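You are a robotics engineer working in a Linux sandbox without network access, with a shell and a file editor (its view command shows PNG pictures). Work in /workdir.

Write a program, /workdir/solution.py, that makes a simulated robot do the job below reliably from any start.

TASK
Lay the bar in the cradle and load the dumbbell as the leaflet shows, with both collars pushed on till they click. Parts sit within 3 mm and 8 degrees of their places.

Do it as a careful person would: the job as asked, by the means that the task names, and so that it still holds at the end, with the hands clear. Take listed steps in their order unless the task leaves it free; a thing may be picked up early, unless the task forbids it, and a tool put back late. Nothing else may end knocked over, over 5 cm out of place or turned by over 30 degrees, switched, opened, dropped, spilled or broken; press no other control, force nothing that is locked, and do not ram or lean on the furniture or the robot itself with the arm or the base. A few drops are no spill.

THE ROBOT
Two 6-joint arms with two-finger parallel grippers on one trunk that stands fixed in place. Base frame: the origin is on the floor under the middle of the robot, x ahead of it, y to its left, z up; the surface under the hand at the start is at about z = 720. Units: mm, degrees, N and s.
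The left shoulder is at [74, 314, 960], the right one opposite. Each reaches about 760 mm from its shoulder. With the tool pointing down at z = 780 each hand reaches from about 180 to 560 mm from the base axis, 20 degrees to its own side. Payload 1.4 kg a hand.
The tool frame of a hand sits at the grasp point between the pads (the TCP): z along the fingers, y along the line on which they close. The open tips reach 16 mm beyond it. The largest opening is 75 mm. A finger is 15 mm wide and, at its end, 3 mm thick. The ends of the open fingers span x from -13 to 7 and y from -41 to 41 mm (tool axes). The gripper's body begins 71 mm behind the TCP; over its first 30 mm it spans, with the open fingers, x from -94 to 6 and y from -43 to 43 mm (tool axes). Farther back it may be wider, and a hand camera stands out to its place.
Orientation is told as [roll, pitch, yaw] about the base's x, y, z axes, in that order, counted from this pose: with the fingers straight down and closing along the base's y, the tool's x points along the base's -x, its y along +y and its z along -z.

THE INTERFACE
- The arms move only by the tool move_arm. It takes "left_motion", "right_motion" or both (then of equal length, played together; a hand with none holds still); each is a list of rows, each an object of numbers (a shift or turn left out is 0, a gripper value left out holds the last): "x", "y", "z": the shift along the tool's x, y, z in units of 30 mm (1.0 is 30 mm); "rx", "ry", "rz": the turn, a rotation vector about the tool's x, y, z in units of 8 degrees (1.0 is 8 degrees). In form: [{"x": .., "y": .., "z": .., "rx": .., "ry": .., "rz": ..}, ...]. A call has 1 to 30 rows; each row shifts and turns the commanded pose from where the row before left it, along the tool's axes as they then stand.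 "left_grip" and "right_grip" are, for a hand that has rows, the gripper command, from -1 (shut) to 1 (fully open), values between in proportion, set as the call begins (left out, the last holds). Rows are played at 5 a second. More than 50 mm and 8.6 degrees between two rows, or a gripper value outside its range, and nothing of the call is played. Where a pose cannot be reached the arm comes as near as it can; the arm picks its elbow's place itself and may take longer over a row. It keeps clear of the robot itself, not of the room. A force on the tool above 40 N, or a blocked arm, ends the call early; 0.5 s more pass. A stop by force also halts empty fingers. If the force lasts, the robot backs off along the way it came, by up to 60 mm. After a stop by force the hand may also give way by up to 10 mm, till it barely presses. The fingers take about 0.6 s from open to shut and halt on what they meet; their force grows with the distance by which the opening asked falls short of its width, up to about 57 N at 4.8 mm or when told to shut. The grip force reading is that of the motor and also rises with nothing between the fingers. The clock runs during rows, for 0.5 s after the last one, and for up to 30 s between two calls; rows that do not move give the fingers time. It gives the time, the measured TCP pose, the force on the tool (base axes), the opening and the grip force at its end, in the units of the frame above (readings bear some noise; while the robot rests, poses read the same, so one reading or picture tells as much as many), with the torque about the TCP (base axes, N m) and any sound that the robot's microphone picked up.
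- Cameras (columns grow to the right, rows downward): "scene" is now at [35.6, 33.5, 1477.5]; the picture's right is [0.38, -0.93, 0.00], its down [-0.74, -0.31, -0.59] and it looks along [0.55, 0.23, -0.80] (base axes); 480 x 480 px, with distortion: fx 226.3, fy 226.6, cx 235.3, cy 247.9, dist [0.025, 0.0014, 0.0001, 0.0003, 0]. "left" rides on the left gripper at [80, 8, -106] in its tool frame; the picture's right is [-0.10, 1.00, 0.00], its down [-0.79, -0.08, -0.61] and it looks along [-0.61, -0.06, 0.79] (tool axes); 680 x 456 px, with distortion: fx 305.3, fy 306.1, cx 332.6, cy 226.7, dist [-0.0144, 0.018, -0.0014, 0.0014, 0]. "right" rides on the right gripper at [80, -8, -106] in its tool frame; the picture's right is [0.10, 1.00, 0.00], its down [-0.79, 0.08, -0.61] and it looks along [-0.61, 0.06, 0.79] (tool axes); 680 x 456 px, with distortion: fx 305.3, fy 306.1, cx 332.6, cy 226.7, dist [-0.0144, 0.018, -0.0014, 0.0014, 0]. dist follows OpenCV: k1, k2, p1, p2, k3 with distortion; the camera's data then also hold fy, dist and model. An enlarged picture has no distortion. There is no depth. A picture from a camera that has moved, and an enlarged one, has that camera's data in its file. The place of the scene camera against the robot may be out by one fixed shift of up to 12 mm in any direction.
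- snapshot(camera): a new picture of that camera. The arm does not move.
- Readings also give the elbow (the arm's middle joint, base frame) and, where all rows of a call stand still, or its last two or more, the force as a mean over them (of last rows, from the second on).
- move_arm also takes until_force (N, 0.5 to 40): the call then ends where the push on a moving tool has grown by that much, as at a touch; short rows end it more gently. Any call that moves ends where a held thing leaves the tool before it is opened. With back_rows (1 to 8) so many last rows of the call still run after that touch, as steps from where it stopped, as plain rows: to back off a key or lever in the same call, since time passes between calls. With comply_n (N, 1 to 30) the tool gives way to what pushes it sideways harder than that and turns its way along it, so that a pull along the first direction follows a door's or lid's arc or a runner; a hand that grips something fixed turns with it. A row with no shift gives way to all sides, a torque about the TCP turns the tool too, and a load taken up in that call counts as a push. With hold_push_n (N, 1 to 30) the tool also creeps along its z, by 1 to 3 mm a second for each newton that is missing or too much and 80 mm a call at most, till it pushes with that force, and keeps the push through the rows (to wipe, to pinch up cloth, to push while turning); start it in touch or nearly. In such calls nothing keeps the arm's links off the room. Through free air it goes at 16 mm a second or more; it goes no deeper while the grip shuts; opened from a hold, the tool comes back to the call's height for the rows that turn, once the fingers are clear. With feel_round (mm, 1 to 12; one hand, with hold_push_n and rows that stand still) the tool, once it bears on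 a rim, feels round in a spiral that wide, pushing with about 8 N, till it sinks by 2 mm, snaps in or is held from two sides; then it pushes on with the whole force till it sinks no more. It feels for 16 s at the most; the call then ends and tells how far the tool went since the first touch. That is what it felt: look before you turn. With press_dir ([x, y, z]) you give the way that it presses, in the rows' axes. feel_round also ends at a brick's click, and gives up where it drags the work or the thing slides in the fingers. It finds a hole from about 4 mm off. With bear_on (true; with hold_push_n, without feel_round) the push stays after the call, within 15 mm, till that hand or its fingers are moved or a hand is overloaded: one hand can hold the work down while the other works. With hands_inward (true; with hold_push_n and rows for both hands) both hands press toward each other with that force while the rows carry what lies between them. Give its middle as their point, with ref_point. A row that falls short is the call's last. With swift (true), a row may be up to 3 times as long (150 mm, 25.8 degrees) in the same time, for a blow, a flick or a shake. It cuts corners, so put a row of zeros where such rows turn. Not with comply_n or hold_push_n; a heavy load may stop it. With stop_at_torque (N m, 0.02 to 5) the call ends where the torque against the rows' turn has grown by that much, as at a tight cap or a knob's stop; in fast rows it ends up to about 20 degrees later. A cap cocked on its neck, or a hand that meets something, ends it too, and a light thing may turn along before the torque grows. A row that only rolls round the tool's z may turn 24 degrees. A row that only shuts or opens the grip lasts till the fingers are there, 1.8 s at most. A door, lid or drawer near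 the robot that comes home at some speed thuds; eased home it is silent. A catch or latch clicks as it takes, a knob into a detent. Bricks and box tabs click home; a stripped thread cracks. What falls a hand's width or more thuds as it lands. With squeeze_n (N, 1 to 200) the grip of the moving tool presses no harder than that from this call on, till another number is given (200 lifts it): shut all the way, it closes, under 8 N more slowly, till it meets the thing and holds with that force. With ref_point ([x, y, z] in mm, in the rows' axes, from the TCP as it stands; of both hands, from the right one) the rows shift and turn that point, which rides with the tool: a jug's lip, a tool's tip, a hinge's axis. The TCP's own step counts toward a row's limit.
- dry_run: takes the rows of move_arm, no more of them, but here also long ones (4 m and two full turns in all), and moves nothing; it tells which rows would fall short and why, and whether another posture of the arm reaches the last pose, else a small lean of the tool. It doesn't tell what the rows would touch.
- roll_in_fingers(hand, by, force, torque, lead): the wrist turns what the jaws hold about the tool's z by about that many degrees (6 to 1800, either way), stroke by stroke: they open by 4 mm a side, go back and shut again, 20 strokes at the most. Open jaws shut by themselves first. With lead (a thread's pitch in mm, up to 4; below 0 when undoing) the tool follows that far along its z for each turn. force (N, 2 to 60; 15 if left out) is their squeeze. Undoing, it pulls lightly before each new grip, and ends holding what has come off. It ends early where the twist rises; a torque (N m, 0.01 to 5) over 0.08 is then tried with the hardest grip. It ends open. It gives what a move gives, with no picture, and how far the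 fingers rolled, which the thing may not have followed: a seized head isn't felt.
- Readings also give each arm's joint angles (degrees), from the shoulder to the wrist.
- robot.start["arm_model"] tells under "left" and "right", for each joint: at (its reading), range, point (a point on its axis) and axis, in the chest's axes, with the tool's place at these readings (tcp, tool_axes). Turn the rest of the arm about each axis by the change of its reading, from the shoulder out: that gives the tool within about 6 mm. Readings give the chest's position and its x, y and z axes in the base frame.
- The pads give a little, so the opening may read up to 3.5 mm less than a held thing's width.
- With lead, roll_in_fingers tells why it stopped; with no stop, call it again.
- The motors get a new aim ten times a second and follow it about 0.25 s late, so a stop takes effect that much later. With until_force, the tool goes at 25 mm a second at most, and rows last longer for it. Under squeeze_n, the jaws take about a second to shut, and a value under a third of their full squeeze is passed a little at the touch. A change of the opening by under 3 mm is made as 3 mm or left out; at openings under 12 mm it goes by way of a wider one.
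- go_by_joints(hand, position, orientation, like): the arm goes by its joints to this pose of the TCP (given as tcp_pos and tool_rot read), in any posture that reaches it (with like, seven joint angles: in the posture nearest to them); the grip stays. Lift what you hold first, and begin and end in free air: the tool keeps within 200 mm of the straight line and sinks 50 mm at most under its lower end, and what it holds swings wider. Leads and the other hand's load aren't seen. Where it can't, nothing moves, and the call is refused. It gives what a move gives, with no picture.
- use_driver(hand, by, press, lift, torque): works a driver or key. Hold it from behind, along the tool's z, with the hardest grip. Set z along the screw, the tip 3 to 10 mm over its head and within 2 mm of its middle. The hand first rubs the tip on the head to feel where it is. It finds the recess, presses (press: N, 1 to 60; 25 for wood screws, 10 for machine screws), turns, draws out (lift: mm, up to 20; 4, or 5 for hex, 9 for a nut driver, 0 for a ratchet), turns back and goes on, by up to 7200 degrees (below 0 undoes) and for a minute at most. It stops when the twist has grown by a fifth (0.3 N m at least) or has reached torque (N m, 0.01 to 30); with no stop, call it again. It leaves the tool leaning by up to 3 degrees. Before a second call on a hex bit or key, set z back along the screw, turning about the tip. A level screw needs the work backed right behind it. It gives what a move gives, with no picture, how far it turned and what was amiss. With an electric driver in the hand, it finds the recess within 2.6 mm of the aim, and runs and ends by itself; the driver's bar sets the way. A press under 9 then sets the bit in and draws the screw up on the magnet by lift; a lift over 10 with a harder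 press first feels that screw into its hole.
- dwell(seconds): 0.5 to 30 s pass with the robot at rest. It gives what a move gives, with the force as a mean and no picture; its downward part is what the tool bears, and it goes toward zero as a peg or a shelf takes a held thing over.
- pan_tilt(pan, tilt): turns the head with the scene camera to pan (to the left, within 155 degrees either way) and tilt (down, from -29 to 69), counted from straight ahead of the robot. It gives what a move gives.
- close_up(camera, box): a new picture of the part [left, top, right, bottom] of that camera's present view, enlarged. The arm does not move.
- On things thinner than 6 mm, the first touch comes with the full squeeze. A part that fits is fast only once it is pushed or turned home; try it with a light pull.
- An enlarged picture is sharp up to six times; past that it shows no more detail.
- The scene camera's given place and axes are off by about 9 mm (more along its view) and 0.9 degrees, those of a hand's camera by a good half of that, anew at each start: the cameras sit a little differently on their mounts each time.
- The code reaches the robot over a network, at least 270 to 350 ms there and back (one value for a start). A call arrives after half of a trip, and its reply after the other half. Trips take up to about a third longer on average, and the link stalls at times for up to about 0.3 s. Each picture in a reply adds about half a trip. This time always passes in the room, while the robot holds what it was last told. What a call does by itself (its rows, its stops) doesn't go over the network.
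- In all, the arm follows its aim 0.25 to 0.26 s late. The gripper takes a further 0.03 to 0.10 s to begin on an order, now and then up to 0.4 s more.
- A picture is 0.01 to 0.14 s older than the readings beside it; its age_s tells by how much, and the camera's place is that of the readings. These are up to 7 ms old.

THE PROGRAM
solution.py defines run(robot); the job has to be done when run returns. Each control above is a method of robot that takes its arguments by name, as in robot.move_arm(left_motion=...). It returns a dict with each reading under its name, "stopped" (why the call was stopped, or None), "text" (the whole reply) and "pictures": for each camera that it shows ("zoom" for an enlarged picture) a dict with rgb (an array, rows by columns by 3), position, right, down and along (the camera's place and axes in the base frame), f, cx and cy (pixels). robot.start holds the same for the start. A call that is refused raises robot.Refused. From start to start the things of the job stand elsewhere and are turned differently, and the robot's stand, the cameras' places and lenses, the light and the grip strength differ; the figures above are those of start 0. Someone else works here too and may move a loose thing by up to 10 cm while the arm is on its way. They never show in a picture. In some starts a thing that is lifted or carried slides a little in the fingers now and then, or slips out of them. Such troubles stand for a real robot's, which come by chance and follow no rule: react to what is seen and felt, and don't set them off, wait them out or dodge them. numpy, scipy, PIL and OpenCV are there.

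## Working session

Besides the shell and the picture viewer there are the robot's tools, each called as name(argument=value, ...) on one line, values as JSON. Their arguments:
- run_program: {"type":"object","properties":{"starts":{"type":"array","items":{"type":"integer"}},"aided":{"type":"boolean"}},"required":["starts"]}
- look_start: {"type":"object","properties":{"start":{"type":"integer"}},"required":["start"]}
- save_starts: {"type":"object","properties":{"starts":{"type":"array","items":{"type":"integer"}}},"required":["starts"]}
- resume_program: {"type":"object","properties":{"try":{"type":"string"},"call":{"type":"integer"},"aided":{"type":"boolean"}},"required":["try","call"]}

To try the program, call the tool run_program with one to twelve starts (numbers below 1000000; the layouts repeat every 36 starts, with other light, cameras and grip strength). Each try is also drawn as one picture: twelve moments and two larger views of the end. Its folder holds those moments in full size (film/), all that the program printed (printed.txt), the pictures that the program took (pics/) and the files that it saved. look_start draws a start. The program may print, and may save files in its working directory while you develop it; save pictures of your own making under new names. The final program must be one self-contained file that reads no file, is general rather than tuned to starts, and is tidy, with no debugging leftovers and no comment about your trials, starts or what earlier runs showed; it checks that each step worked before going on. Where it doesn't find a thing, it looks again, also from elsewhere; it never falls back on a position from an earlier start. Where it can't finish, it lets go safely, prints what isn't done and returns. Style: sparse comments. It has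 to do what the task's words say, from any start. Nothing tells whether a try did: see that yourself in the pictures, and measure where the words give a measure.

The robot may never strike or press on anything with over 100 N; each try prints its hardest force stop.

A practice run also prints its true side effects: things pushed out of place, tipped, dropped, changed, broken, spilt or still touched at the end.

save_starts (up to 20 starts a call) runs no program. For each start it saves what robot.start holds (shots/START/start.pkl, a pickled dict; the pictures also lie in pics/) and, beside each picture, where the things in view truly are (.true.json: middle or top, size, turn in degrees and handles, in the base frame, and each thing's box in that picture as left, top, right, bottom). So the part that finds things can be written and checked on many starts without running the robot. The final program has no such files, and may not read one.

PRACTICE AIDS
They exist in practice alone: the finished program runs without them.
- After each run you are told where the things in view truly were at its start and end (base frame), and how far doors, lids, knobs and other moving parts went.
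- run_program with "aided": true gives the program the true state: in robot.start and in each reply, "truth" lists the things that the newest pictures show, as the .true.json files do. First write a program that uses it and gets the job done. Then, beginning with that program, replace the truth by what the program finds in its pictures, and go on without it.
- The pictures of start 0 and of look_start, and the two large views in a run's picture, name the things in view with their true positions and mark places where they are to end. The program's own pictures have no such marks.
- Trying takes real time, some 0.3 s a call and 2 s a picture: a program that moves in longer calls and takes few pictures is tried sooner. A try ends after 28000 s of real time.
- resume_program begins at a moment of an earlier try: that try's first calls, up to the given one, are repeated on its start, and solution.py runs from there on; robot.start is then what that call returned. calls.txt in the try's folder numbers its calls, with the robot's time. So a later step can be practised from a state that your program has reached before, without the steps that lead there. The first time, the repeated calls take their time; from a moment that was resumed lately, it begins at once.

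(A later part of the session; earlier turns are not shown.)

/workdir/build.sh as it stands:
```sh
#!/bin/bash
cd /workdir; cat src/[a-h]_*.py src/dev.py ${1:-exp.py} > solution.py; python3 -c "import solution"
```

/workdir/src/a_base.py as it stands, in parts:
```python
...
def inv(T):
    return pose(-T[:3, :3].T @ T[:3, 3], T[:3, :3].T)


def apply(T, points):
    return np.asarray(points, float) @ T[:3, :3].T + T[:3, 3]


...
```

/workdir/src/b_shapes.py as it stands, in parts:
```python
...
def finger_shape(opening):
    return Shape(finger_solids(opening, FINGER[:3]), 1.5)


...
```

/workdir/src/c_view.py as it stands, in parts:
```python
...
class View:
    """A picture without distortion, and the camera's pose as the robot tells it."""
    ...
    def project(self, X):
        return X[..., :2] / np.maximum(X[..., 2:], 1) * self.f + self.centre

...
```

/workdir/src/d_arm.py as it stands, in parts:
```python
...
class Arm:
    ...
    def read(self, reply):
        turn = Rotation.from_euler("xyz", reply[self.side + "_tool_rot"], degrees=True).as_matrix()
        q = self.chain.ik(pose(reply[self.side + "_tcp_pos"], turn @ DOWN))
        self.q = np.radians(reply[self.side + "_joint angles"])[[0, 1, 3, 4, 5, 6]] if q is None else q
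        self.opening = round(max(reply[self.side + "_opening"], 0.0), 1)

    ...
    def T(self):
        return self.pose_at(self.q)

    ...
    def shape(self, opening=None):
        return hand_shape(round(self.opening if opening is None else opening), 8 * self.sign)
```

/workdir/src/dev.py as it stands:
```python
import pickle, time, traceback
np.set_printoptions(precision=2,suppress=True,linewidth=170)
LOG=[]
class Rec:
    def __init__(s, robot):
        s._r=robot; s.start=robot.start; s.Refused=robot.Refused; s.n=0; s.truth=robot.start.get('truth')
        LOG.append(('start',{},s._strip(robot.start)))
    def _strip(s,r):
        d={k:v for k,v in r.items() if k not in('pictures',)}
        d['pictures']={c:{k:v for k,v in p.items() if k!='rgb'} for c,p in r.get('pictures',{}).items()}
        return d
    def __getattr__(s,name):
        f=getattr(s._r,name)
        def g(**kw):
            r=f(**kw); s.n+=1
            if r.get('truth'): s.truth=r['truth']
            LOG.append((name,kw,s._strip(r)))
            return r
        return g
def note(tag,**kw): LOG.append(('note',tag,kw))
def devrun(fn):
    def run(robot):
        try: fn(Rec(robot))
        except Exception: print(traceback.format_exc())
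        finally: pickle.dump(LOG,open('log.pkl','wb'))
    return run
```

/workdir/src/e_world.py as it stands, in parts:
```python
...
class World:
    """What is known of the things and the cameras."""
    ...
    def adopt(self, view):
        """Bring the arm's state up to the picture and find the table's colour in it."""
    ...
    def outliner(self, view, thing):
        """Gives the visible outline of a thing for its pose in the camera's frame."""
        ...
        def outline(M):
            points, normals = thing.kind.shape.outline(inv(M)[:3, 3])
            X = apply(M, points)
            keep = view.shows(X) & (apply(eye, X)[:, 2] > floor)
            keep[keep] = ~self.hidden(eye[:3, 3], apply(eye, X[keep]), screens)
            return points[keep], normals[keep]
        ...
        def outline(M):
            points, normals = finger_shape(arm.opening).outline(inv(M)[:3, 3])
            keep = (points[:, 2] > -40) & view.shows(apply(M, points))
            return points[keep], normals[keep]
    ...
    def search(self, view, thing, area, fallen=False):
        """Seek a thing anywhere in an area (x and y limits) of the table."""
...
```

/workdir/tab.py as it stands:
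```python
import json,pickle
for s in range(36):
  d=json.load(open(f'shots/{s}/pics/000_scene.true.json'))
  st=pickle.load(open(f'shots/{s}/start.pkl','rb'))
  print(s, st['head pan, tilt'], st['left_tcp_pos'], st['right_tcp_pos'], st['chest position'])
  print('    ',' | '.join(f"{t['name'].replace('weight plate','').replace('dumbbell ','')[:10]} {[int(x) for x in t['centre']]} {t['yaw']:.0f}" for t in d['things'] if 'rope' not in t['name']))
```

```bash
cd /workdir && ls runs/009_start2 runs/009_start2/pics; ls runs/007_start10/pics | head -80; cat shots/2/pics/000_scene.true.json | head -80; python3 tab.py | cut -c1-330
```

```text
runs/009_start2:
calls.txt
film
film.png
log.pkl
pics
printed.txt
solution.py

runs/009_start2/pics:
000_left.json
000_left.png
000_right.json
000_right.png
000_scene.json
000_scene.png
005_scene.json
005_scene.png
006_zoom.json
006_zoom.png
000_left.json
000_left.png
000_right.json
000_right.png
000_scene.json
000_scene.png
003_scene.json
003_scene.png
004_zoom.json
004_zoom.png
005_zoom.json
005_zoom.png
006_zoom.json
006_zoom.png
007_zoom.json
007_zoom.png
008_zoom.json
008_zoom.png
015_left.json
015_left.png
016_zoom.json
016_zoom.png
017_zoom.json
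017_zoom.png
023_left.json
023_left.png
024_zoom.json
024_zoom.png
026_zoom.json
026_zoom.png
030_left.json
030_left.png
031_zoom.json
031_zoom.png
032_zoom.json
032_zoom.png
036_left.json
036_left.png
037_zoom.json
037_zoom.png
039_zoom.json
039_zoom.png
043_left.json
043_left.png
044_zoom.json
044_zoom.png
045_zoom.json
045_zoom.png
049_left.json
049_left.png
050_zoom.json
050_zoom.png
051_zoom.json
051_zoom.png
055_left.json
055_left.png
056_zoom.json
056_zoom.png
058_zoom.json
058_zoom.png
065_left.json
065_left.png
066_zoom.json
066_zoom.png
067_zoom.json
067_zoom.png
071_left.json
071_left.png
072_zoom.json
072_zoom.png
073_zoom.json
073_zoom.png
077_left.json
077_left.png
078_zoom.json
078_zoom.png
080_zoom.json
080_zoom.png
084_left.json
084_left.png
{"time_s": 0.0, "things": [{"name": "dumbbell bar", "centre": [564.0, 184.0, 746.0], "size": [184.0, 42.0, 42.0], "yaw": 171.0, "tilt": 3, "foot_top_z": [721.0, 772.0], "box": [208, 232, 226, 264]}, {"name": "blue weight plate", "centre": [481.0, 387.0, 778.0], "size": [96.0, 96.0, 14.0], "yaw": -4.0, "tilt": 90, "foot_top_z": [726.0, 830.0], "box": [163, 244, 176, 265]}, {"name": "yellow weight plate", "centre": [494.0, 19.0, 767.0], "size": [74.0, 74.0, 11.0], "yaw": 165.0, "tilt": 90, "foot_top_z": [727.0, 807.0], "box": [246, 253, 254, 269]}, {"name": "blue weight plate", "centre": [477.0, 327.0, 778.0], "size": [96.0, 96.0, 14.0], "yaw": -4.0, "tilt": 90, "foot_top_z": [726.0, 830.0], "box": [176, 246, 188, 267]}, {"name": "yellow weight plate", "centre": [479.0, -39.0, 767.0], "size": [74.0, 74.0, 11.0], "yaw": 165.0, "tilt": 90, "foot_top_z": [727.0, 807.0], "box": [258, 257, 265, 273]}, {"name": "red collar", "centre": [487.0, 446.0, 752.0], "size": [44.0, 44.0, 22.0], "yaw": -4.0, "tilt": 90, "foot_top_z": [728.0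, 776.0], "box": [156, 250, 164, 260]}, {"name": "red collar", "centre": [459.0, -96.0, 752.0], "size": [44.0, 44.0, 22.0], "yaw": -15.0, "tilt": 90, "foot_top_z": [728.0, 776.0], "box": [271, 267, 278, 278]}, {"name": "white rope tray", "centre": [474.0, -395.0, 745.0], "size": [158.0, 169.0, 50.0], "yaw": -90.0, "tilt": 0, "foot_top_z": [720.0, 770.0], "box": [322, 261, 368, 300]}, {"name": "plate rest", "centre": [485.0, 386.0, 735.0], "size": [176.0, 100.0, 29.0], "yaw": -94.0, "tilt": 0, "foot_top_z": [720.0, 749.0], "box": [152, 248, 194, 272]}, {"name": "blue wound rope", "centre": [435.0, -606.0, 736.0], "size": [57.0, 144.0, 33.0], "yaw": -2.0, "tilt": 0, "foot_top_z": [720.0, 753.0], "box": [380, 285, 425, 303]}, {"name": "bar rest", "centre": [449.0, 190.0, 737.0], "size": [110.0, 52.0, 34.0], "yaw": -90.0, "tilt": 0, "foot_top_z": [720.0, 754.0], "box": [198, 261, 224, 277]}, {"name": "orange wound rope", "centre": [551.0, -250.0, 736.0], "size": [57.0, 144.0, 33.0], "yaw": -92.0, "tilt": 0, "foot_top_z": [720.0, 753.0], "box": [301, 247, 314, 276]}]}0 [22.3, 53.6] [223.1, 502.4, 1008.0] [291.5, -416.1, 962.0] [-0.1, 0.0, 960.0]
     bar [466, 374, 741] 173 | blue  [402, 522, 778] -4 | yellow  [471, 27, 767] 170 | blue  [398, 463, 778] -4 | yellow  [460, -32, 767] 170 | red collar [408, 582, 752] -4 | red collar [444, -90, 752] -10 | plate rest [406, 522, 735] -94 | bar rest [350, 240, 737] -90
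1 [22.0, 52.1] [248.4, 479.3, 962.7] [251.3, -105.5, 1022.1] [-0.1, -0.1, 960.1]
     bar [558, 248, 741] -173 | blue  [496, 405, 778] 13 | yellow  [440, -9, 767] 155 | blue  [510, 347, 778] 13 | yellow  [415, -63, 767] 155 | red collar [484, 464, 752] 13 | red collar [385, -116, 752] -25 | plate rest [412, -62, 732] -115 | plate rest [501, 406, 735] -77 | bar rest [400, 140, 737] -90
2 [7.6, 52.6] [245.9, 481.0, 963.5] [276.9, -441.3, 1007.7] [-0.2, 0.0, 960.0]
     bar [564, 184, 746] 171 | blue  [481, 387, 778] -4 | yellow  [494, 19, 767] 165 | blue  [477, 327, 778] -4 | yellow  [479, -39, 767] 165 | red collar [487, 446, 752] -4 | red collar [459, -96, 752] -15 | plate rest [485, 386, 735] -94 | bar rest [449, 190, 737] -90
3 [-1.8, 62.9] [276.8, 435.7, 962.2] [241.4, -484.8, 1022.9] [0.2, -0.0, 960.2]
     bar [543, 5, 741] 173 | blue  [466, 318, 778] 16 | yellow  [472, -97, 767] -154 | blue  [482, 260, 778] 16 | yellow  [499, -151, 767] -154 | red collar [452, 376, 752] 16 | red collar [520, -207, 752] 26 | plate rest [470, 319, 735] -74 | bar rest [400, 140, 737] -90
4 [23.5, 45.1] [249.5, 481.2, 986.1] [308.4, -122.9, 966.3] [-0.1, -0.0, 960.0]
     bar [534, 206, 741] 103 | blue  [460, 435, 778] 8 | yellow  [520, 7, 767] -168 | blue  [468, 376, 778] 8 | yellow  [532, -52, 767] -168 | red collar [453, 495, 752] 8 | red collar [539, -111, 752] 12 | plate rest [529, -52, 732] -78 | plate rest [464, 436, 735] -82 | bar rest [450, 190, 737] -90
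5 [8.9, 63.0] [315.7, 94.1, 969.4] [344.0, -193.2, 965.6] [-0.1, 0.1, 960.0]
     bar [351, 68, 741] 72 | blue  [372, 270, 778] -39 | yellow  [319, -101, 767] -167 | blue  [335, 223, 778] -39 | yellow  [332, -159, 767] -167 | red collar [411, 316, 752] -39 | red collar [341, -219, 752] 13 | bar rest [296, 91, 737] -93 | plate rest [329, -160, 732] -77 | plate rest [375, 267, 735] -129 | leaflet [663, 235
6 [9.1, 59.3] [307.8, 124.7, 966.5] [256.9, -471.4, 963.1] [0.1, -0.1, 960.0]
     bar [439, 139, 749] 8 | blue  [452, 326, 778] -29 | yellow  [440, -63, 767] -177 | blue  [423, 274, 778] -29 | yellow  [443, -122, 767] -177 | red collar [483, 378, 752] -29 | red collar [441, -183, 752] 3 | bar rest [350, 140, 737] -90 | plate rest [456, 324, 735] -119 | plate rest [440, -123, 732] -87 | leaflet [685, 172,
7 [17.4, 66.2] [264.9, 457.4, 963.6] [307.5, -122.6, 967.0] [-0.3, -0.2, 960.0]
     bar [416, 212, 741] -142 | blue  [290, 409, 778] -7 | yellow  [290, -84, 767] -141 | blue  [282, 349, 778] -7 | yellow  [328, -130, 767] -141 | red collar [299, 468, 752] -7 | red collar [361, -180, 752] 39 | plate rest [325, -132, 732] -51 | plate rest [294, 408, 735] -97 | bar rest [300, 140, 737] -90
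8 [33.4, 51.3] [303.8, 253.6, 965.4] [297.0, -401.5, 963.0] [0.0, 0.1, 959.9]
     bar [459, 294, 741] 45 | blue  [462, 513, 778] -17 | yellow  [417, 92, 767] -152 | blue  [445, 456, 778] -17 | yellow  [446, 39, 767] -152 | red collar [481, 570, 752] -17 | red collar [469, -16, 752] 28 | bar rest [349, 240, 737] -90 | plate rest [443, 37, 732] -62 | plate rest [466, 512, 735] -107
9 [15.4, 60.1] [312.0, 111.4, 991.9] [309.6, -119.2, 966.5] [-0.1, 0.1, 960.0]
     bar [434, 139, 745] -43 | blue  [418, 362, 778] -8 | yellow  [423, -33, 767] 174 | blue  [409, 302, 778] -8 | yellow  [416, -92, 767] 174 | red collar [428, 421, 752] -8 | red collar [404, -151, 752] -6 | plate rest [413, -92, 732] -96 | bar rest [350, 90, 737] -90 | plate rest [422, 361, 735] -99 | leaflet [666, 219, 853] 
10 [1.7, 57.7] [285.0, 429.6, 965.5] [327.1, -219.4, 965.8] [-0.1, -0.1, 959.9]
     bar [427, 93, 741] -87 | blue  [371, 308, 778] 2 | yellow  [507, -115, 767] 152 | blue  [373, 248, 778] 2 | yellow  [478, -168, 767] 152 | red collar [371, 368, 752] 2 | red collar [445, -218, 752] -28 | plate rest [475, -166, 732] -118 | plate rest [375, 308, 735] -88 | bar rest [350, 40, 737] -90
11 [7.9, 61.6] [269.3, 450.1, 963.7] [293.2, -157.6, 995.7] [0.0, -0.0, 960.0]
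     bar [373, 143, 741] -85 | blue  [437, 362, 778] -6 | yellow  [299, -49, 767] 177 | blue  [430, 303, 778] -6 | yellow  [296, -109, 767] 177 | red collar [445, 422, 752] -6 | red collar [287, -169, 752] -3 | plate rest [293, -109, 732] -93 | plate rest [441, 362, 735] -96 | bar rest [300, 90, 737] -90
12 [10.6, 57.7] [258.0, 467.5, 962.8] [297.8, -148.2, 989.8] [-0.0, -0.1, 960.1]
     bar [452, 124, 746] -7 | blue  [429, 381, 778] -36 | yellow  [506, -25, 767] 149 | blue  [394, 333, 778] -36 | yellow  [475, -77, 767] 149 | red collar [466, 429, 752] -36 | red collar [439, -125, 752] -31 | plate rest [433, 379, 735] -126 | plate rest [472, -75, 732] -121 | bar rest [387, 138, 737] -89
13 [14.5, 55.4] [338.9, 203.2, 965.5] [268.1, -64.9, 1015.5] [0.2, 0.1, 959.9]
     bar [471, 226, 741] -87 | blue  [524, 428, 778] 7 | yellow  [522, 41, 767] 165 | blue  [531, 368, 778] 7 | yellow  [506, -17, 767] 165 | red collar [519, 488, 752] 7 | red collar [485, -73, 752] -15 | bar rest [399, 190, 737] -90 | plate rest [503, -16, 732] -105 | plate rest [528, 428, 735] -83
14 [1.4, 60.9] [268.4, 37.0, 968.7] [326.1, -221.4, 989.6] [0.1, 0.2, 959.8]
     bar [382, 12, 741] 71 | blue  [409, 227, 778] 16 | yellow  [412, -154, 767] 177 | blue  [425, 169, 778] 16 | yellow  [409, -214, 767] 177 | red collar [394, 285, 752] 16 | red collar [401, -274, 752] -3 | bar rest [300, 40, 737] -90 | plate rest [406, -214, 732] -93 | plate rest [413, 228, 735] -74
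15 [14.8, 57.9] [338.6, 202.6, 966.0] [319.9, -85.8, 966.1] [0.0, 0.0, 960.1]
     bar [522, 325, 741] -172 | blue  [473, 477, 778] 0 | yellow  [459, -11, 767] 146 | blue  [472, 417, 778] 0 | yellow  [425, -60, 767] 146 | red collar [475, 537, 752] 0 | red collar [387, -107, 752] -34 | bar rest [400, 190, 737] -90 | plate rest [422, -58, 732] -124 | plate rest [477, 477, 735] -90
16 [16.1, 60.9] [309.6, 122.4, 965.8] [305.0, -129.8, 966.1] [0.1, -0.0, 960.0]
     bar [363, 115, 741] -97 | blue  [387, 376, 778] 1 | yellow  [424, -75, 767] 169 | blue  [387, 316, 778] 1 | yellow  [413, -134, 767] 169 | red collar [388, 436, 752] 1 | red collar [396, -192, 752] -11 | bar rest [299, 90, 737] -90 | plate rest [410, -134, 732] -101 | plate rest [391, 376, 735] -90 | leaflet [659, 106, 853]
17 [19.7, 65.2] [269.1, 455.6, 997.0] [306.3, -128.0, 965.8] [-0.1, 0.1, 959.9]
     bar [316, 206, 741] -36 | blue  [334, 406, 778] -11 | yellow  [446, -94, 767] 144 | blue  [323, 347, 778] -11 | yellow  [411, -143, 767] 144 | red collar [348, 464, 752] -11 | red collar [371, -189, 752] -36 | plate rest [408, -141, 732] -126 | plate rest [338, 405, 735] -101 | bar rest [283, 140, 737] -91
18 [-2.4, 57.7] [303.4, 387.8, 964.3] [339.5, -308.9, 966.0] [0.1, 0.1, 960.1]
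     bar [405, -33, 741] -32 | blue  [449, 276, 778] 21 | yellow  [330, -156, 767] 172 | blue  [470, 220, 778] 21 | yellow  [322, -215, 767] 172 | red collar [429, 333, 752] 21 | red collar [308, -274, 752] -8 | plate rest [319, -214, 732] -98 | plate rest [453, 277, 735] -69 | bar rest [300, 40, 737] -90
19 [15.8, 61.4] [307.0, 126.7, 990.2] [304.7, -132.0, 965.5] [0.1, 0.2, 960.0]
     bar [338, 64, 741] 45 | blue  [332, 338, 778] -25 | yellow  [355, -79, 767] -160 | blue  [306, 284, 778] -25 | yellow  [375, -136, 767] -160 | red collar [359, 392, 752] -25 | red collar [390, -194, 752] 20 | plate rest [372, -137, 732] -70 | bar rest [299, 140, 737] -90 | plate rest [335, 337, 735] -115 | leaflet [650, 175
20 [30.2, 65.9] [239.0, 489.9, 962.6] [279.9, -432.1, 961.2] [0.1, -0.2, 960.1]
     bar [415, 231, 741] -97 | blue  [302, 457, 778] 10 | yellow  [349, 2, 767] -144 | blue  [312, 398, 778] 10 | yellow  [384, -47, 767] -144 | red collar [294, 517, 752] 10 | red collar [415, -99, 752] 36 | plate rest [306, 458, 735] -80 | bar rest [299, 190, 737] -90
21 [11.3, 49.5] [285.5, 424.5, 992.9] [314.2, -236.9, 986.2] [-0.1, -0.1, 960.1]
     bar [445, -33, 741] -175 | blue  [504, 304, 778] -10 | yellow  [534, -114, 767] -169 | blue  [494, 244, 778] -10 | yellow  [546, -173, 767] -169 | red collar [516, 362, 752] -10 | red collar [552, -233, 752] 11 | plate rest [542, -174, 732] -79 | plate rest [508, 303, 735] -100 | bar rest [400, 90, 737] -90
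22 [24.0, 56.1] [238.8, 489.5, 963.1] [263.1, -75.0, 1006.0] [0.1, -0.1, 959.9]
     bar [444, 228, 741] 62 | blue  [381, 434, 778] -4 | yellow  [345, 7, 767] -152 | blue  [377, 374, 778] -4 | yellow  [374, -46, 767] -152 | red collar [387, 494, 752] -4 | red collar [397, -101, 752] 28 | plate rest [385, 434, 735] -94 | plate rest [371, -47, 732] -62 | bar rest [350, 190, 737] -90
23 [11.0, 62.6] [283.8, 429.2, 989.3] [326.9, -219.4, 965.8] [0.1, -0.0, 960.0]
     bar [365, 126, 745] 37 | blue  [491, 339, 778] -36 | yellow  [485, -134, 767] -173 | blue  [456, 291, 778] -36 | yellow  [492, -194, 767] -173 | red collar [528, 387, 752] -36 | red collar [494, -254, 752] 7 | plate rest [489, -194, 732] -83 | plate rest [494, 337, 735] -126 | bar rest [338, 107, 737] -86
24 [10.0, 61.6] [260.9, 462.9, 1000.9] [302.1, -137.2, 1008.6] [-0.1, 0.0, 959.9]
     bar [480, 191, 745] -168 | blue  [528, 402, 778] -12 | yellow  [490, -44, 767] 169 | blue  [516, 344, 778] -12 | yellow  [478, -103, 767] 169 | red collar [542, 461, 752] -12 | red collar [461, -161, 752] -11 | plate rest [475, -102, 732] -101 | plate rest [533, 402, 735] -102 | bar rest [437, 182, 737] -114
25 [19.2, 59.5] [336.8, 207.8, 966.2] [319.6, -90.1, 966.5] [-0.0, 0.2, 960.0]
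     bar [278, 299, 741] 88 | blue  [422, 446, 778] -20 | yellow  [402, 12, 767] 178 | blue  [401, 390, 778] -20 | yellow  [400, -48, 767] 178 | red collar [444, 502, 752] -20 | red collar [392, -108, 752] -2 | bar rest [349, 240, 737] -90 | plate rest [397, -48, 732] -92 | plate rest [426, 445, 735] -110
26 [20.5, 61.7] [221.8, 506.5, 963.0] [261.4, -68.2, 966.5] [-0.0, -0.0, 959.9]
     bar [467, 340, 741] -8 | blue  [453, 493, 778] 27 | yellow  [509, 64, 767] -156 | blue  [479, 439, 778] 27 | yellow  [534, 9, 767] -156 | red collar [427, 547, 752] 27 | red collar [553, -48, 752] 24 | plate rest [456, 495, 735] -63 | plate rest [531, 8, 732] -66 | bar rest [400, 240, 737] -90
27 [9.2, 57.2] [279.0, 431.5, 963.0] [331.8, -211.9, 988.1] [0.0, 0.1, 959.9]
     bar [413, 56, 742] 96 | blue  [459, 298, 778] 34 | yellow  [409, -87, 767] 179 | blue  [493, 249, 778] 34 | yellow  [408, -147, 767] 179 | red collar [428, 349, 752] 34 | red collar [401, -206, 752] -1 | plate rest [404, -147, 732] -91 | plate rest [463, 301, 735] -56 | bar rest [350, 90, 737] -90
28 [24.5, 51.0] [252.1, 475.5, 962.1] [272.8, -448.8, 987.7] [0.1, 0.1, 960.0]
     bar [435, 173, 749] 179 | blue  [361, 442, 778] -26 | yellow  [399, -15, 767] -163 | blue  [335, 388, 778] -26 | yellow  [417, -73, 767] -163 | red collar [390, 495, 752] -26 | red collar [429, -132, 752] 17 | plate rest [365, 440, 735] -116 | bar rest [349, 190, 737] -90
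29 [-3.4, 54.4] [299.1, 403.0, 963.6] [312.6, -294.1, 965.7] [-0.0, -0.2, 960.0]
     bar [498, -15, 741] 91 | blue  [535, 265, 778] -27 | yellow  [475, -186, 767] 163 | blue  [508, 211, 778] -27 | yellow  [457, -243, 767] 163 | red collar [565, 317, 752] -27 | red collar [433, -298, 752] -18 | plate rest [454, -242, 732] -108 | plate rest [539, 263, 735] -117 | bar rest [450, 40, 737] -90
30 [10.3, 58.9] [312.7, 114.2, 966.8] [302.4, -143.2, 1022.2] [-0.1, -0.0, 959.9]
     bar [330, 105, 741] 88 | blue  [494, 340, 778] 23 | yellow  [427, -56, 767] 169 | blue  [517, 285, 778] 23 | yellow  [416, -114, 767] 169 | red collar [472, 396, 752] 23 | red collar [399, -172, 752] -11 | bar rest [400, 140, 737] -90 | plate rest [413, -114, 732] -101 | plate rest [497, 342, 735] -67
31 [10.1, 62.2] [265.3, 462.9, 962.4] [309.7, -117.1, 966.1] [0.0, 0.0, 960.0]
     bar [352, 130, 741] -108 | blue  [430, 441, 778] -23 | yellow  [412, -53, 767] 178 | blue  [406, 386, 778] -23 | yellow  [410, -113, 767] 178 | red collar [456, 495, 752] -23 | red collar [402, -173, 752] -2 | plate rest [406, -113, 732] -92 | plate rest [434, 439, 735] -114 | bar rest [300, 190, 737] -90
32 [14.7, 64.7] [310.2, 130.1, 965.1] [348.6, -183.7, 966.0] [-0.0, 0.1, 960.1]
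     bar [422, 204, 741] 7 | blue  [477, 349, 778] -1 | yellow  [457, -107, 767] 145 | blue  [476, 289, 778] -1 | yellow  [423, -157, 767] 145 | red collar [480, 409, 752] -1 | red collar [384, -202, 752] -35 | bar rest [350, 90, 737] -90 | plate rest [420, -155, 732] -125 | plate rest [481, 349, 735] -91 | leaflet [712, 181, 85
33 [26.7, 54.0] [228.8, 490.5, 1020.0] [264.7, -69.3, 965.6] [0.1, 0.1, 960.0]
     bar [426, 235, 752] -108 | blue  [479, 512, 778] -13 | yellow  [412, 20, 767] 165 | blue  [465, 453, 778] -13 | yellow  [397, -38, 767] 165 | red collar [494, 570, 752] -13 | red collar [376, -94, 752] -15 | plate rest [394, -37, 732] -105 | plate rest [483, 511, 735] -103 | bar rest [426, 235, 737] -108
34 [16.2, 46.8] [233.6, 494.5, 963.9] [315.1, -100.8, 966.2] [0.0, -0.0, 959.9]
     bar [512, 214, 741] 82 | blue  [419, 454, 778] -2 | yellow  [518, 67, 767] -178 | blue  [416, 394, 778] -2 | yellow  [521, 7, 767] -178 | red collar [423, 514, 752] -2 | red collar [518, -54, 752] 2 | plate rest [423, 454, 735] -92 | plate rest [518, 6, 732] -88 | bar rest [400, 190, 737] -90
35 [7.4, 46.2] [285.4, 427.3, 963.9] [310.3, -243.0, 997.4] [0.1, 0.3, 959.9]
     bar [486, 64, 741] -61 | blue  [542, 352, 778] -1 | yellow  [507, -137, 767] 170 | blue  [541, 292, 778] -1 | yellow  [496, -196, 767] 170 | red collar [545, 412, 752] -1 | red collar [480, -254, 752] -10 | plate rest [493, -195, 732] -100 | plate rest [546, 352, 735] -91 | bar rest [471, 3, 737] -65
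```

View /workdir/start0/pics/000_scene.png

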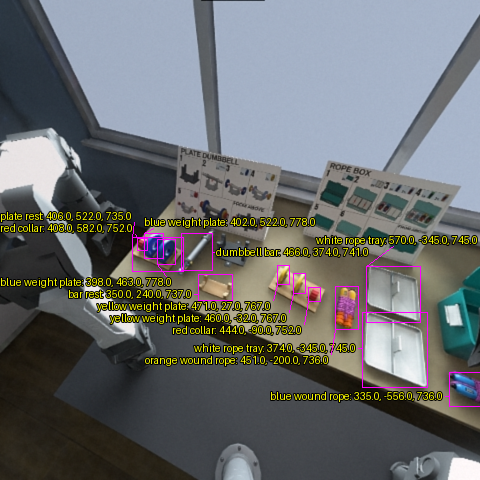

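```bash
cd /workdir && python3 mont.py tmp/m.png 3 1 runs/009_start*/pics/006_zoom.png; cat mont.py; python3 -c "
import cv2;print(cv2.imread('runs/009_start2/pics/006_zoom.png').shape)"; cat runs/009_start2/pics/006_zoom.json; nproc; free -g
```

```text
import sys
from PIL import Image
def mont(files,out,cols=3,scale=1.0):
    ims=[Image.open(f).convert('RGB') for f in files]
    w=max(i.size[0] for i in ims);h=max(i.size[1] for i in ims)
    rows=(len(ims)+cols-1)//cols
    M=Image.new('RGB',(w*cols,h*rows))
    for k,i in enumerate(ims): M.paste(i,((k%cols)*w,(k//cols)*h))
    if scale!=1: M=M.resize((int(M.size[0]*scale),int(M.size[1]*scale)),Image.LANCZOS)
    M.save(out)
if __name__=='__main__':
    mont(sys.argv[4:],sys.argv[1],int(sys.argv[2]),float(sys.argv[3]))
(480, 480, 3)
{"position": [37.6, 14.6, 1473.8], "right": [0.172, -0.9851, 0.0], "down": [-0.8166, -0.1426, -0.5593], "along": [0.551, 0.0962, -0.8289], "f": 356.3, "cx": 266.7, "cy": 215.6, "age_s": 0.032}2
               total        used        free      shared  buff/cache   available
Mem:               3           0           3           0           0           3
Swap:              0           0           0
```

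View /workdir/tmp/m.png

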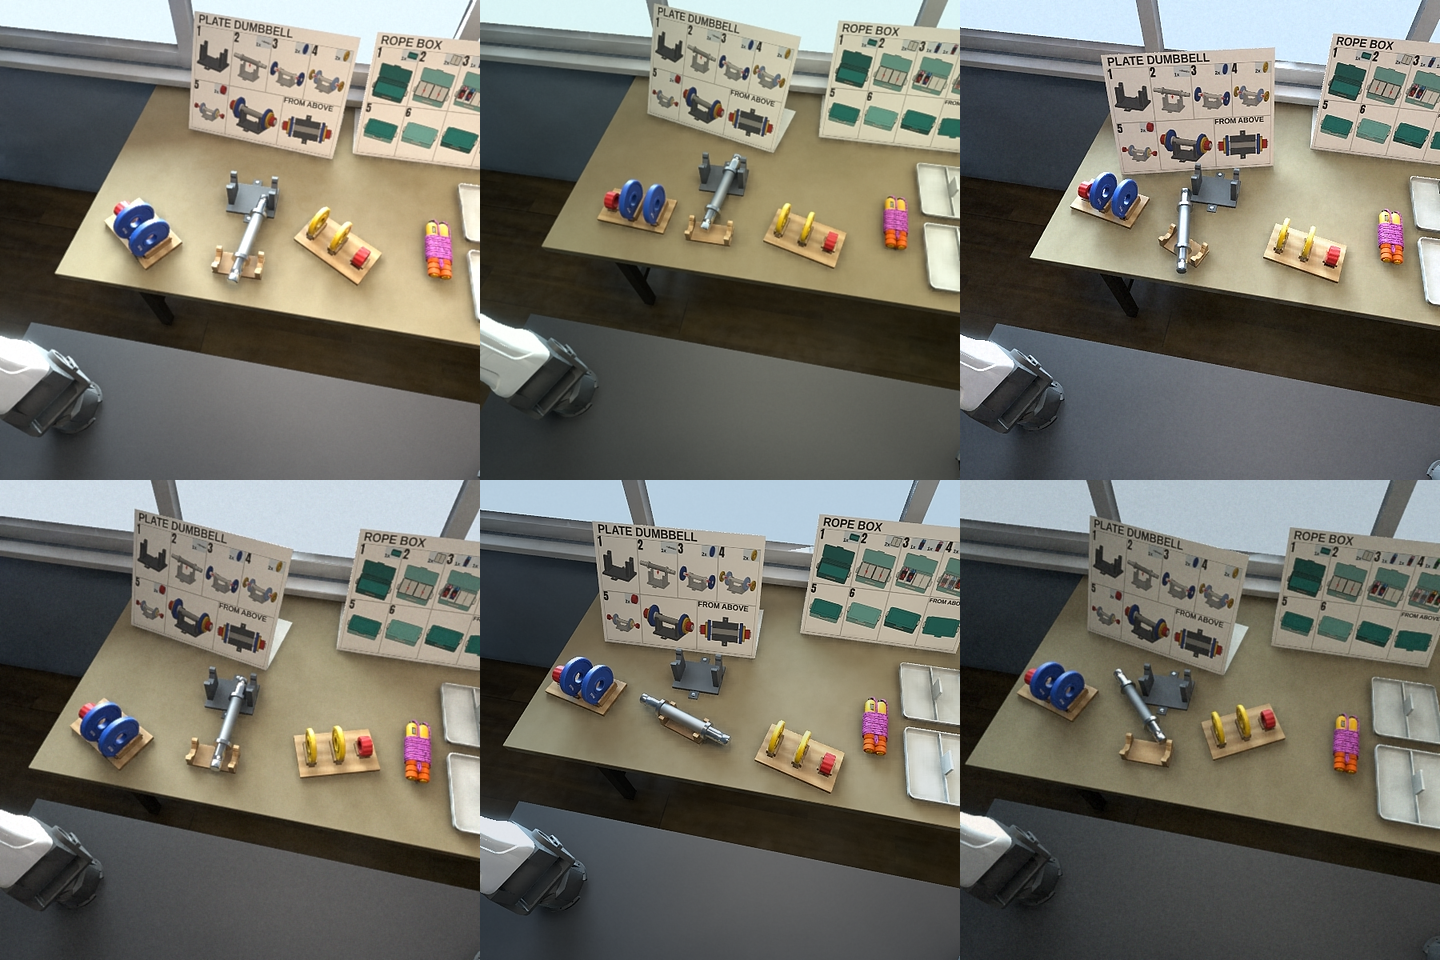

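```bash
cd /workdir && cat > ld.py <<'E'
import pickle,glob,cv2,numpy as np,os,json
np.set_printoptions(precision=2,suppress=True,linewidth=170)
def rundir(n=None,s=None):
    ds=sorted(glob.glob('/workdir/runs/*'))
    if n is None: return ds[-1]
    return [d for d in ds if int(os.path.basename(d).split('_')[0])==int(n) and (s is None or d.endswith('start%d'%int(s)))][0]
class Pic(dict):
    def __missing__(s,k):
        if k=='rgb':
            return cv2.imread(s['file'])[...,::-1].copy()
        raise KeyError(k)
def load(n=None,s=None):
    d=rundir(n,s); log=pickle.load(open(d+'/log.pkl','rb'))
    files=sorted(glob.glob(d+'/pics/*.png'),key=lambda f:int(os.path.basename(f).split('_')[0]))
    pics=[]; last=log[0][2]
    last['pictures']={c:Pic(p,file=f'{d}/pics/000_{c}.png') for c,p in last['pictures'].items()}
    for i,e in enumerate(log[1:]):
        if e[0]=='note': continue
        if 'clock' in e[2]: last=e[2]
        for c,p in list(e[2]['pictures'].items()):
            e[2]['pictures'][c]=Pic(p,camera=e[1].get('camera'),kind=c,box=e[1].get('box'),reading=last,truth=e[2].get('truth'),index=i+1)
            pics.append(e[2]['pictures'][c])
    for p,f in zip(pics[::-1],files[::-1]): p['file']=f
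    return log,pics
class Fake:
    class Refused(Exception): pass
    def __init__(s,log): s.start=log[0][2]
def draw(S,w,view,things=None,scale=2,fingers=False):
    im=cv2.resize(view.rgb.clip(0,255).astype(np.uint8)[...,::-1],None,fx=scale,fy=scale,interpolation=cv2.INTER_CUBIC)
    eye=w.eye(view)
    for t in (things or w.things):
        if not t.known: continue
        M=S.inv(eye)@t.T
        p,_=w.outliner(view,t)(M)
        for u,v in (view.project(S.apply(M,p))+0.5)*scale: 
            if 0<=v<im.shape[0] and 0<=u<im.shape[1]: im[int(v),int(u)]=(0,255,0)
    if view.camera in w.arms:
        a=w.arms[view.camera]; M=S.inv(eye)@a.T
        p,_=S.finger_shape(a.opening).outline(S.inv(M)[:3,3])
        for u,v in (view.project(S.apply(M,p))+0.5)*scale: 
            if 0<=v<im.shape[0] and 0<=u<im.shape[1]: im[int(v),int(u)]=(255,0,255)
    return im
E
cat > t7.py <<'E'
import sys,time; from ld import *; import solution as S
ims=[]
for s in (2,8,12,24,28,33):
    log,pics=load(9,s); w=S.World(Fake(log))
    for a in w.arms.values(): a.read(pics[-1]['reading'])
    v=w.adopt(S.View('scene',pics[-1]))
    tr=json.load(open(f'shots/{s}/pics/000_scene.true.json'))['things']
    print('start',s,v.table)
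    for t in w.leaflets[:1]+[w.bar,w.cradle]+sum(w.parts.values(),[])+w.rests:
        t0=time.time()
        area=((500,800),(-100,400)) if t.kind is S.LEAFLET else ((250,670),(-330,620))
        ok=w.search(v,t,area)
        c=[np.array(x['centre'])-t.centre for x in tr if t.name.split()[0] in x['name'] and t.name.split()[-1] in x['name']]
        print(' ',t.name,ok,round(t.merit,2),t.centre,np.degrees(np.arctan2(t.T[1,0],t.T[0,0])).round(),min(c,key=S.norm) if c else None,round(time.time()-t0,1))
    ims.append(draw(S,w,v,scale=2)[:660])
cv2.imwrite('tmp/m.png',np.vstack([np.hstack(ims[i:i+2]) for i in (0,2,4)]))
E
./build.sh; python3 t7.py
```

```text
start 2 [-0.4   0.11  5.01]
  leaflet True 0.24 [816.38 267.03 720.  ] -13.0 None 0.7
  bar True 0.32 [599.17 173.03 741.77] 82.0 [-35.17  10.97   4.23] 1.2
  cradle True 0.8 [641.25 181.87 720.  ] 1.0 None 1.4
  blue plate True 0.93 [494.88 319.85 778.  ] -4.0 [-17.88   7.15   0.  ] 0.4
  blue plate True 0.91 [498.55 379.8  778.  ] -4.0 [-17.55   7.2    0.  ] 0.4
  yellow plate True 0.69 [515.87   9.19 767.  ] -16.0 [-21.87   9.81   0.  ] 0.3
  yellow plate True 0.63 [497.96 -48.36 767.  ] -12.0 [-18.96   9.36   0.  ] 0.3
  collar True 0.87 [503.52 438.35 752.  ] -6.0 [-16.52   7.65   0.  ] 0.3
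  collar True 0.82 [ 476.83 -106.19  752.  ] -19.0 [-17.83  10.19   0.  ] 0.3
  plate rest True 0.73 [496.35 -48.97 720.  ] -14.0 [-11.35 434.97  15.  ] 0.6
  plate rest True 0.59 [500.93 381.37 720.  ] -4.0 [-15.93   4.63  15.  ] 0.6
  bar rest True 0.6 [467.94 179.92 720.  ] 0.0 [-18.94  10.08  17.  ] 1.0
start 8 [-0.3   0.09  4.78]
  leaflet True 0.14 [644.21 325.9  720.  ] -12.0 None 0.8
  bar True 0.38 [459.22 306.87 743.03] 134.0 [ -0.22 -12.87  -2.03] 2.0
  cradle True 0.76 [519.67 248.6  720.  ] -0.0 None 1.3
  blue plate True 0.88 [464.42 524.63 778.  ] -15.0 [ -2.42 -11.63   0.  ] 0.3
  blue plate True 0.84 [446.55 465.98 778.  ] -15.0 [-1.55 -9.98  0.  ] 0.3
  yellow plate True 0.92 [444.28  46.55 767.  ] 28.0 [ 1.72 -7.55  0.  ] 0.3
  yellow plate True 0.91 [416.26  99.88 767.  ] 28.0 [ 0.74 -7.88  0.  ] 0.3
  collar True 0.94 [463.45  -8.91 752.  ] 22.0 [ 5.55 -7.09  0.  ] 0.3
  collar True 0.81 [484.66 581.3  752.  ] -70.0 [ -3.66 -11.3    0.  ] 0.3
  plate rest True 0.63 [441.41  44.02 720.  ] 28.0 [ 1.59 -7.02 12.  ] 0.6
  plate rest True 0.14 [496.15 473.08 720.  ] 73.0 [-30.15  38.92  15.  ] 0.6
  bar rest True 0.4 [350.72 250.88 720.  ] -1.0 [ -1.72 -10.88  17.  ] 1.0
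start 12 [-0.32  0.07  5.24]
  leaflet False 0.07 [0. 0. 0.] 0.0 None 0.5
  bar True 0.29 [459.32 127.9  742.83] 84.0 [-7.32 -3.9   3.17] 1.1
  cradle True 0.69 [576.5  144.66 720.  ] 1.0 None 1.2
  blue plate True 0.63 [433.37 390.85 778.  ] -35.0 [-4.37 -9.85  0.  ] 0.3
  blue plate True 0.64 [396.52 340.97 778.  ] -34.0 [-2.52 -7.97  0.  ] 0.3
  yellow plate True 0.66 [510.25 -24.85 767.  ] -29.0 [-4.25 -0.15  0.  ] 0.2
  yellow plate True 0.48 [463.62 -72.27 767.  ] -32.0 [11.38 -4.73  0.  ] 0.3
  collar True 0.97 [ 438.68 -125.22  752.  ] -28.0 [0.32 0.22 0.  ] 0.2
  collar True 0.28 [ 505.2  -299.65  752.  ] 78.0 [-66.2  174.65   0.  ] 0.2
  plate rest True 0.28 [475.19 -74.49 720.  ] -31.0 [-3.19 -0.51 12.  ] 0.5
  plate rest False 0.01 [0. 0. 0.] 0.0 [472. -75. 732.] 0.6
  bar rest True 0.38 [386.72 137.9  720.  ] 4.0 [ 0.28  0.1  17.  ] 0.9
start 24 [-0.21  0.06  5.2 ]
  leaflet False 0.03 [0. 0. 0.] 0.0 None 0.2
  bar True 0.32 [472.2  192.52 743.01] 100.0 [ 7.8  -1.52  1.99] 1.0
  cradle True 0.76 [604.92 142.73 720.  ] 1.0 None 1.4
  blue plate True 0.58 [504.59 343.13 778.  ] -11.0 [11.41  0.87  0.  ] 0.3
  blue plate True 0.73 [516.16 400.85 778.  ] -11.0 [11.84  1.15  0.  ] 0.3
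  yellow plate True 0.48 [459.36 -35.02 767.  ] -10.0 [30.64 -8.98  0.  ] 0.2
  yellow plate True 0.43 [439.11 -93.21 767.  ] -6.0 [38.89 -9.79  0.  ] 0.2
  collar True 0.91 [ 446.18 -151.51  752.  ] -15.0 [14.82 -9.49  0.  ] 0.3
  collar True 0.78 [525.42 454.97 752.  ] -88.0 [16.58  6.03  0.  ] 0.3
  plate rest True 0.2 [453.49 -93.   720.  ] -10.0 [21.51 -9.   12.  ] 0.6
  plate rest True 0.26 [520.43 400.9  720.  ] -12.0 [12.57  1.1  15.  ] 0.6
  bar rest True 0.27 [425.35 181.16 720.  ] -23.0 [11.65  0.84 17.  ] 1.1
start 28 [-0.3   0.08  5.05]
  leaflet True 0.13 [664.31 322.05 720.  ] -13.0 None 0.8
  bar True 0.29 [442.3  169.99 742.85] 87.0 [-7.3   3.01  6.15] 1.6
  cradle True 0.82 [518.76 185.3  720.  ] -0.0 None 1.4
  blue plate True 0.82 [366.16 443.98 778.  ] -28.0 [-5.16 -1.98  0.  ] 0.3
  blue plate True 0.75 [337.8  390.23 778.  ] -26.0 [-2.8  -2.23  0.  ] 0.3
  yellow plate True 0.75 [411.33 -78.21 767.  ] 17.0 [5.67 5.21 0.  ] 0.3
  yellow plate True 0.68 [394.74 -19.71 767.  ] 16.0 [4.26 4.71 0.  ] 0.3
  collar True 0.95 [ 418.13 -136.81  752.  ] 11.0 [10.87  4.81  0.  ] 0.3
  collar True 0.26 [ 443.41 -249.01  752.  ] 81.0 [-14.41 117.01   0.  ] 0.3
  plate rest True 0.52 [406.62 -79.98 720.  ] 16.0 [-41.62 519.98  15.  ] 0.6
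  plate rest False 0.06 [0. 0. 0.] 0.0 [365. 440. 735.] 0.6
  bar rest True 0.37 [347.62 187.95 720.  ] -2.0 [ 1.38  2.05 17.  ] 1.0
start 33 [-0.29  0.08  4.93]
  leaflet True 0.11 [659.14 313.54 720.  ] 1.0 None 0.7
  bar True 0.41 [431.46 233.06 742.94] 160.0 [-5.46  1.94 -5.94] 1.9
  cradle True 0.84 [571.87 234.52 720.  ] 1.0 None 1.2
  blue plate True 0.78 [482.49 514.39 778.  ] -13.0 [-3.49 -2.39  0.  ] 0.3
  blue plate True 0.73 [468.17 453.99 778.  ] -12.0 [-3.17 -0.99  0.  ] 0.3
  yellow plate True 0.68 [409.53  12.02 767.  ] -15.0 [2.47 7.98 0.  ] 0.3
  yellow plate True 0.58 [393.36 -47.54 767.  ] -16.0 [3.64 9.54 0.  ] 0.3
  collar True 0.87 [ 372.1  -104.95  752.  ] -13.0 [ 3.9  10.95  0.  ] 0.3
  collar True 0.78 [492.96 570.87 752.  ] -89.0 [ 1.04 -0.87  0.  ] 0.3
  plate rest True 0.31 [389.99 -46.11 720.  ] -15.0 [ 4.01  9.11 12.  ] 0.6
  plate rest True 0.16 [511.75 464.13 720.  ] 76.0 [-28.75  46.87  15.  ] 0.6
  bar rest True 0.45 [424.12 231.43 720.  ] -19.0 [ 1.88  3.57 17.  ] 1.1
```

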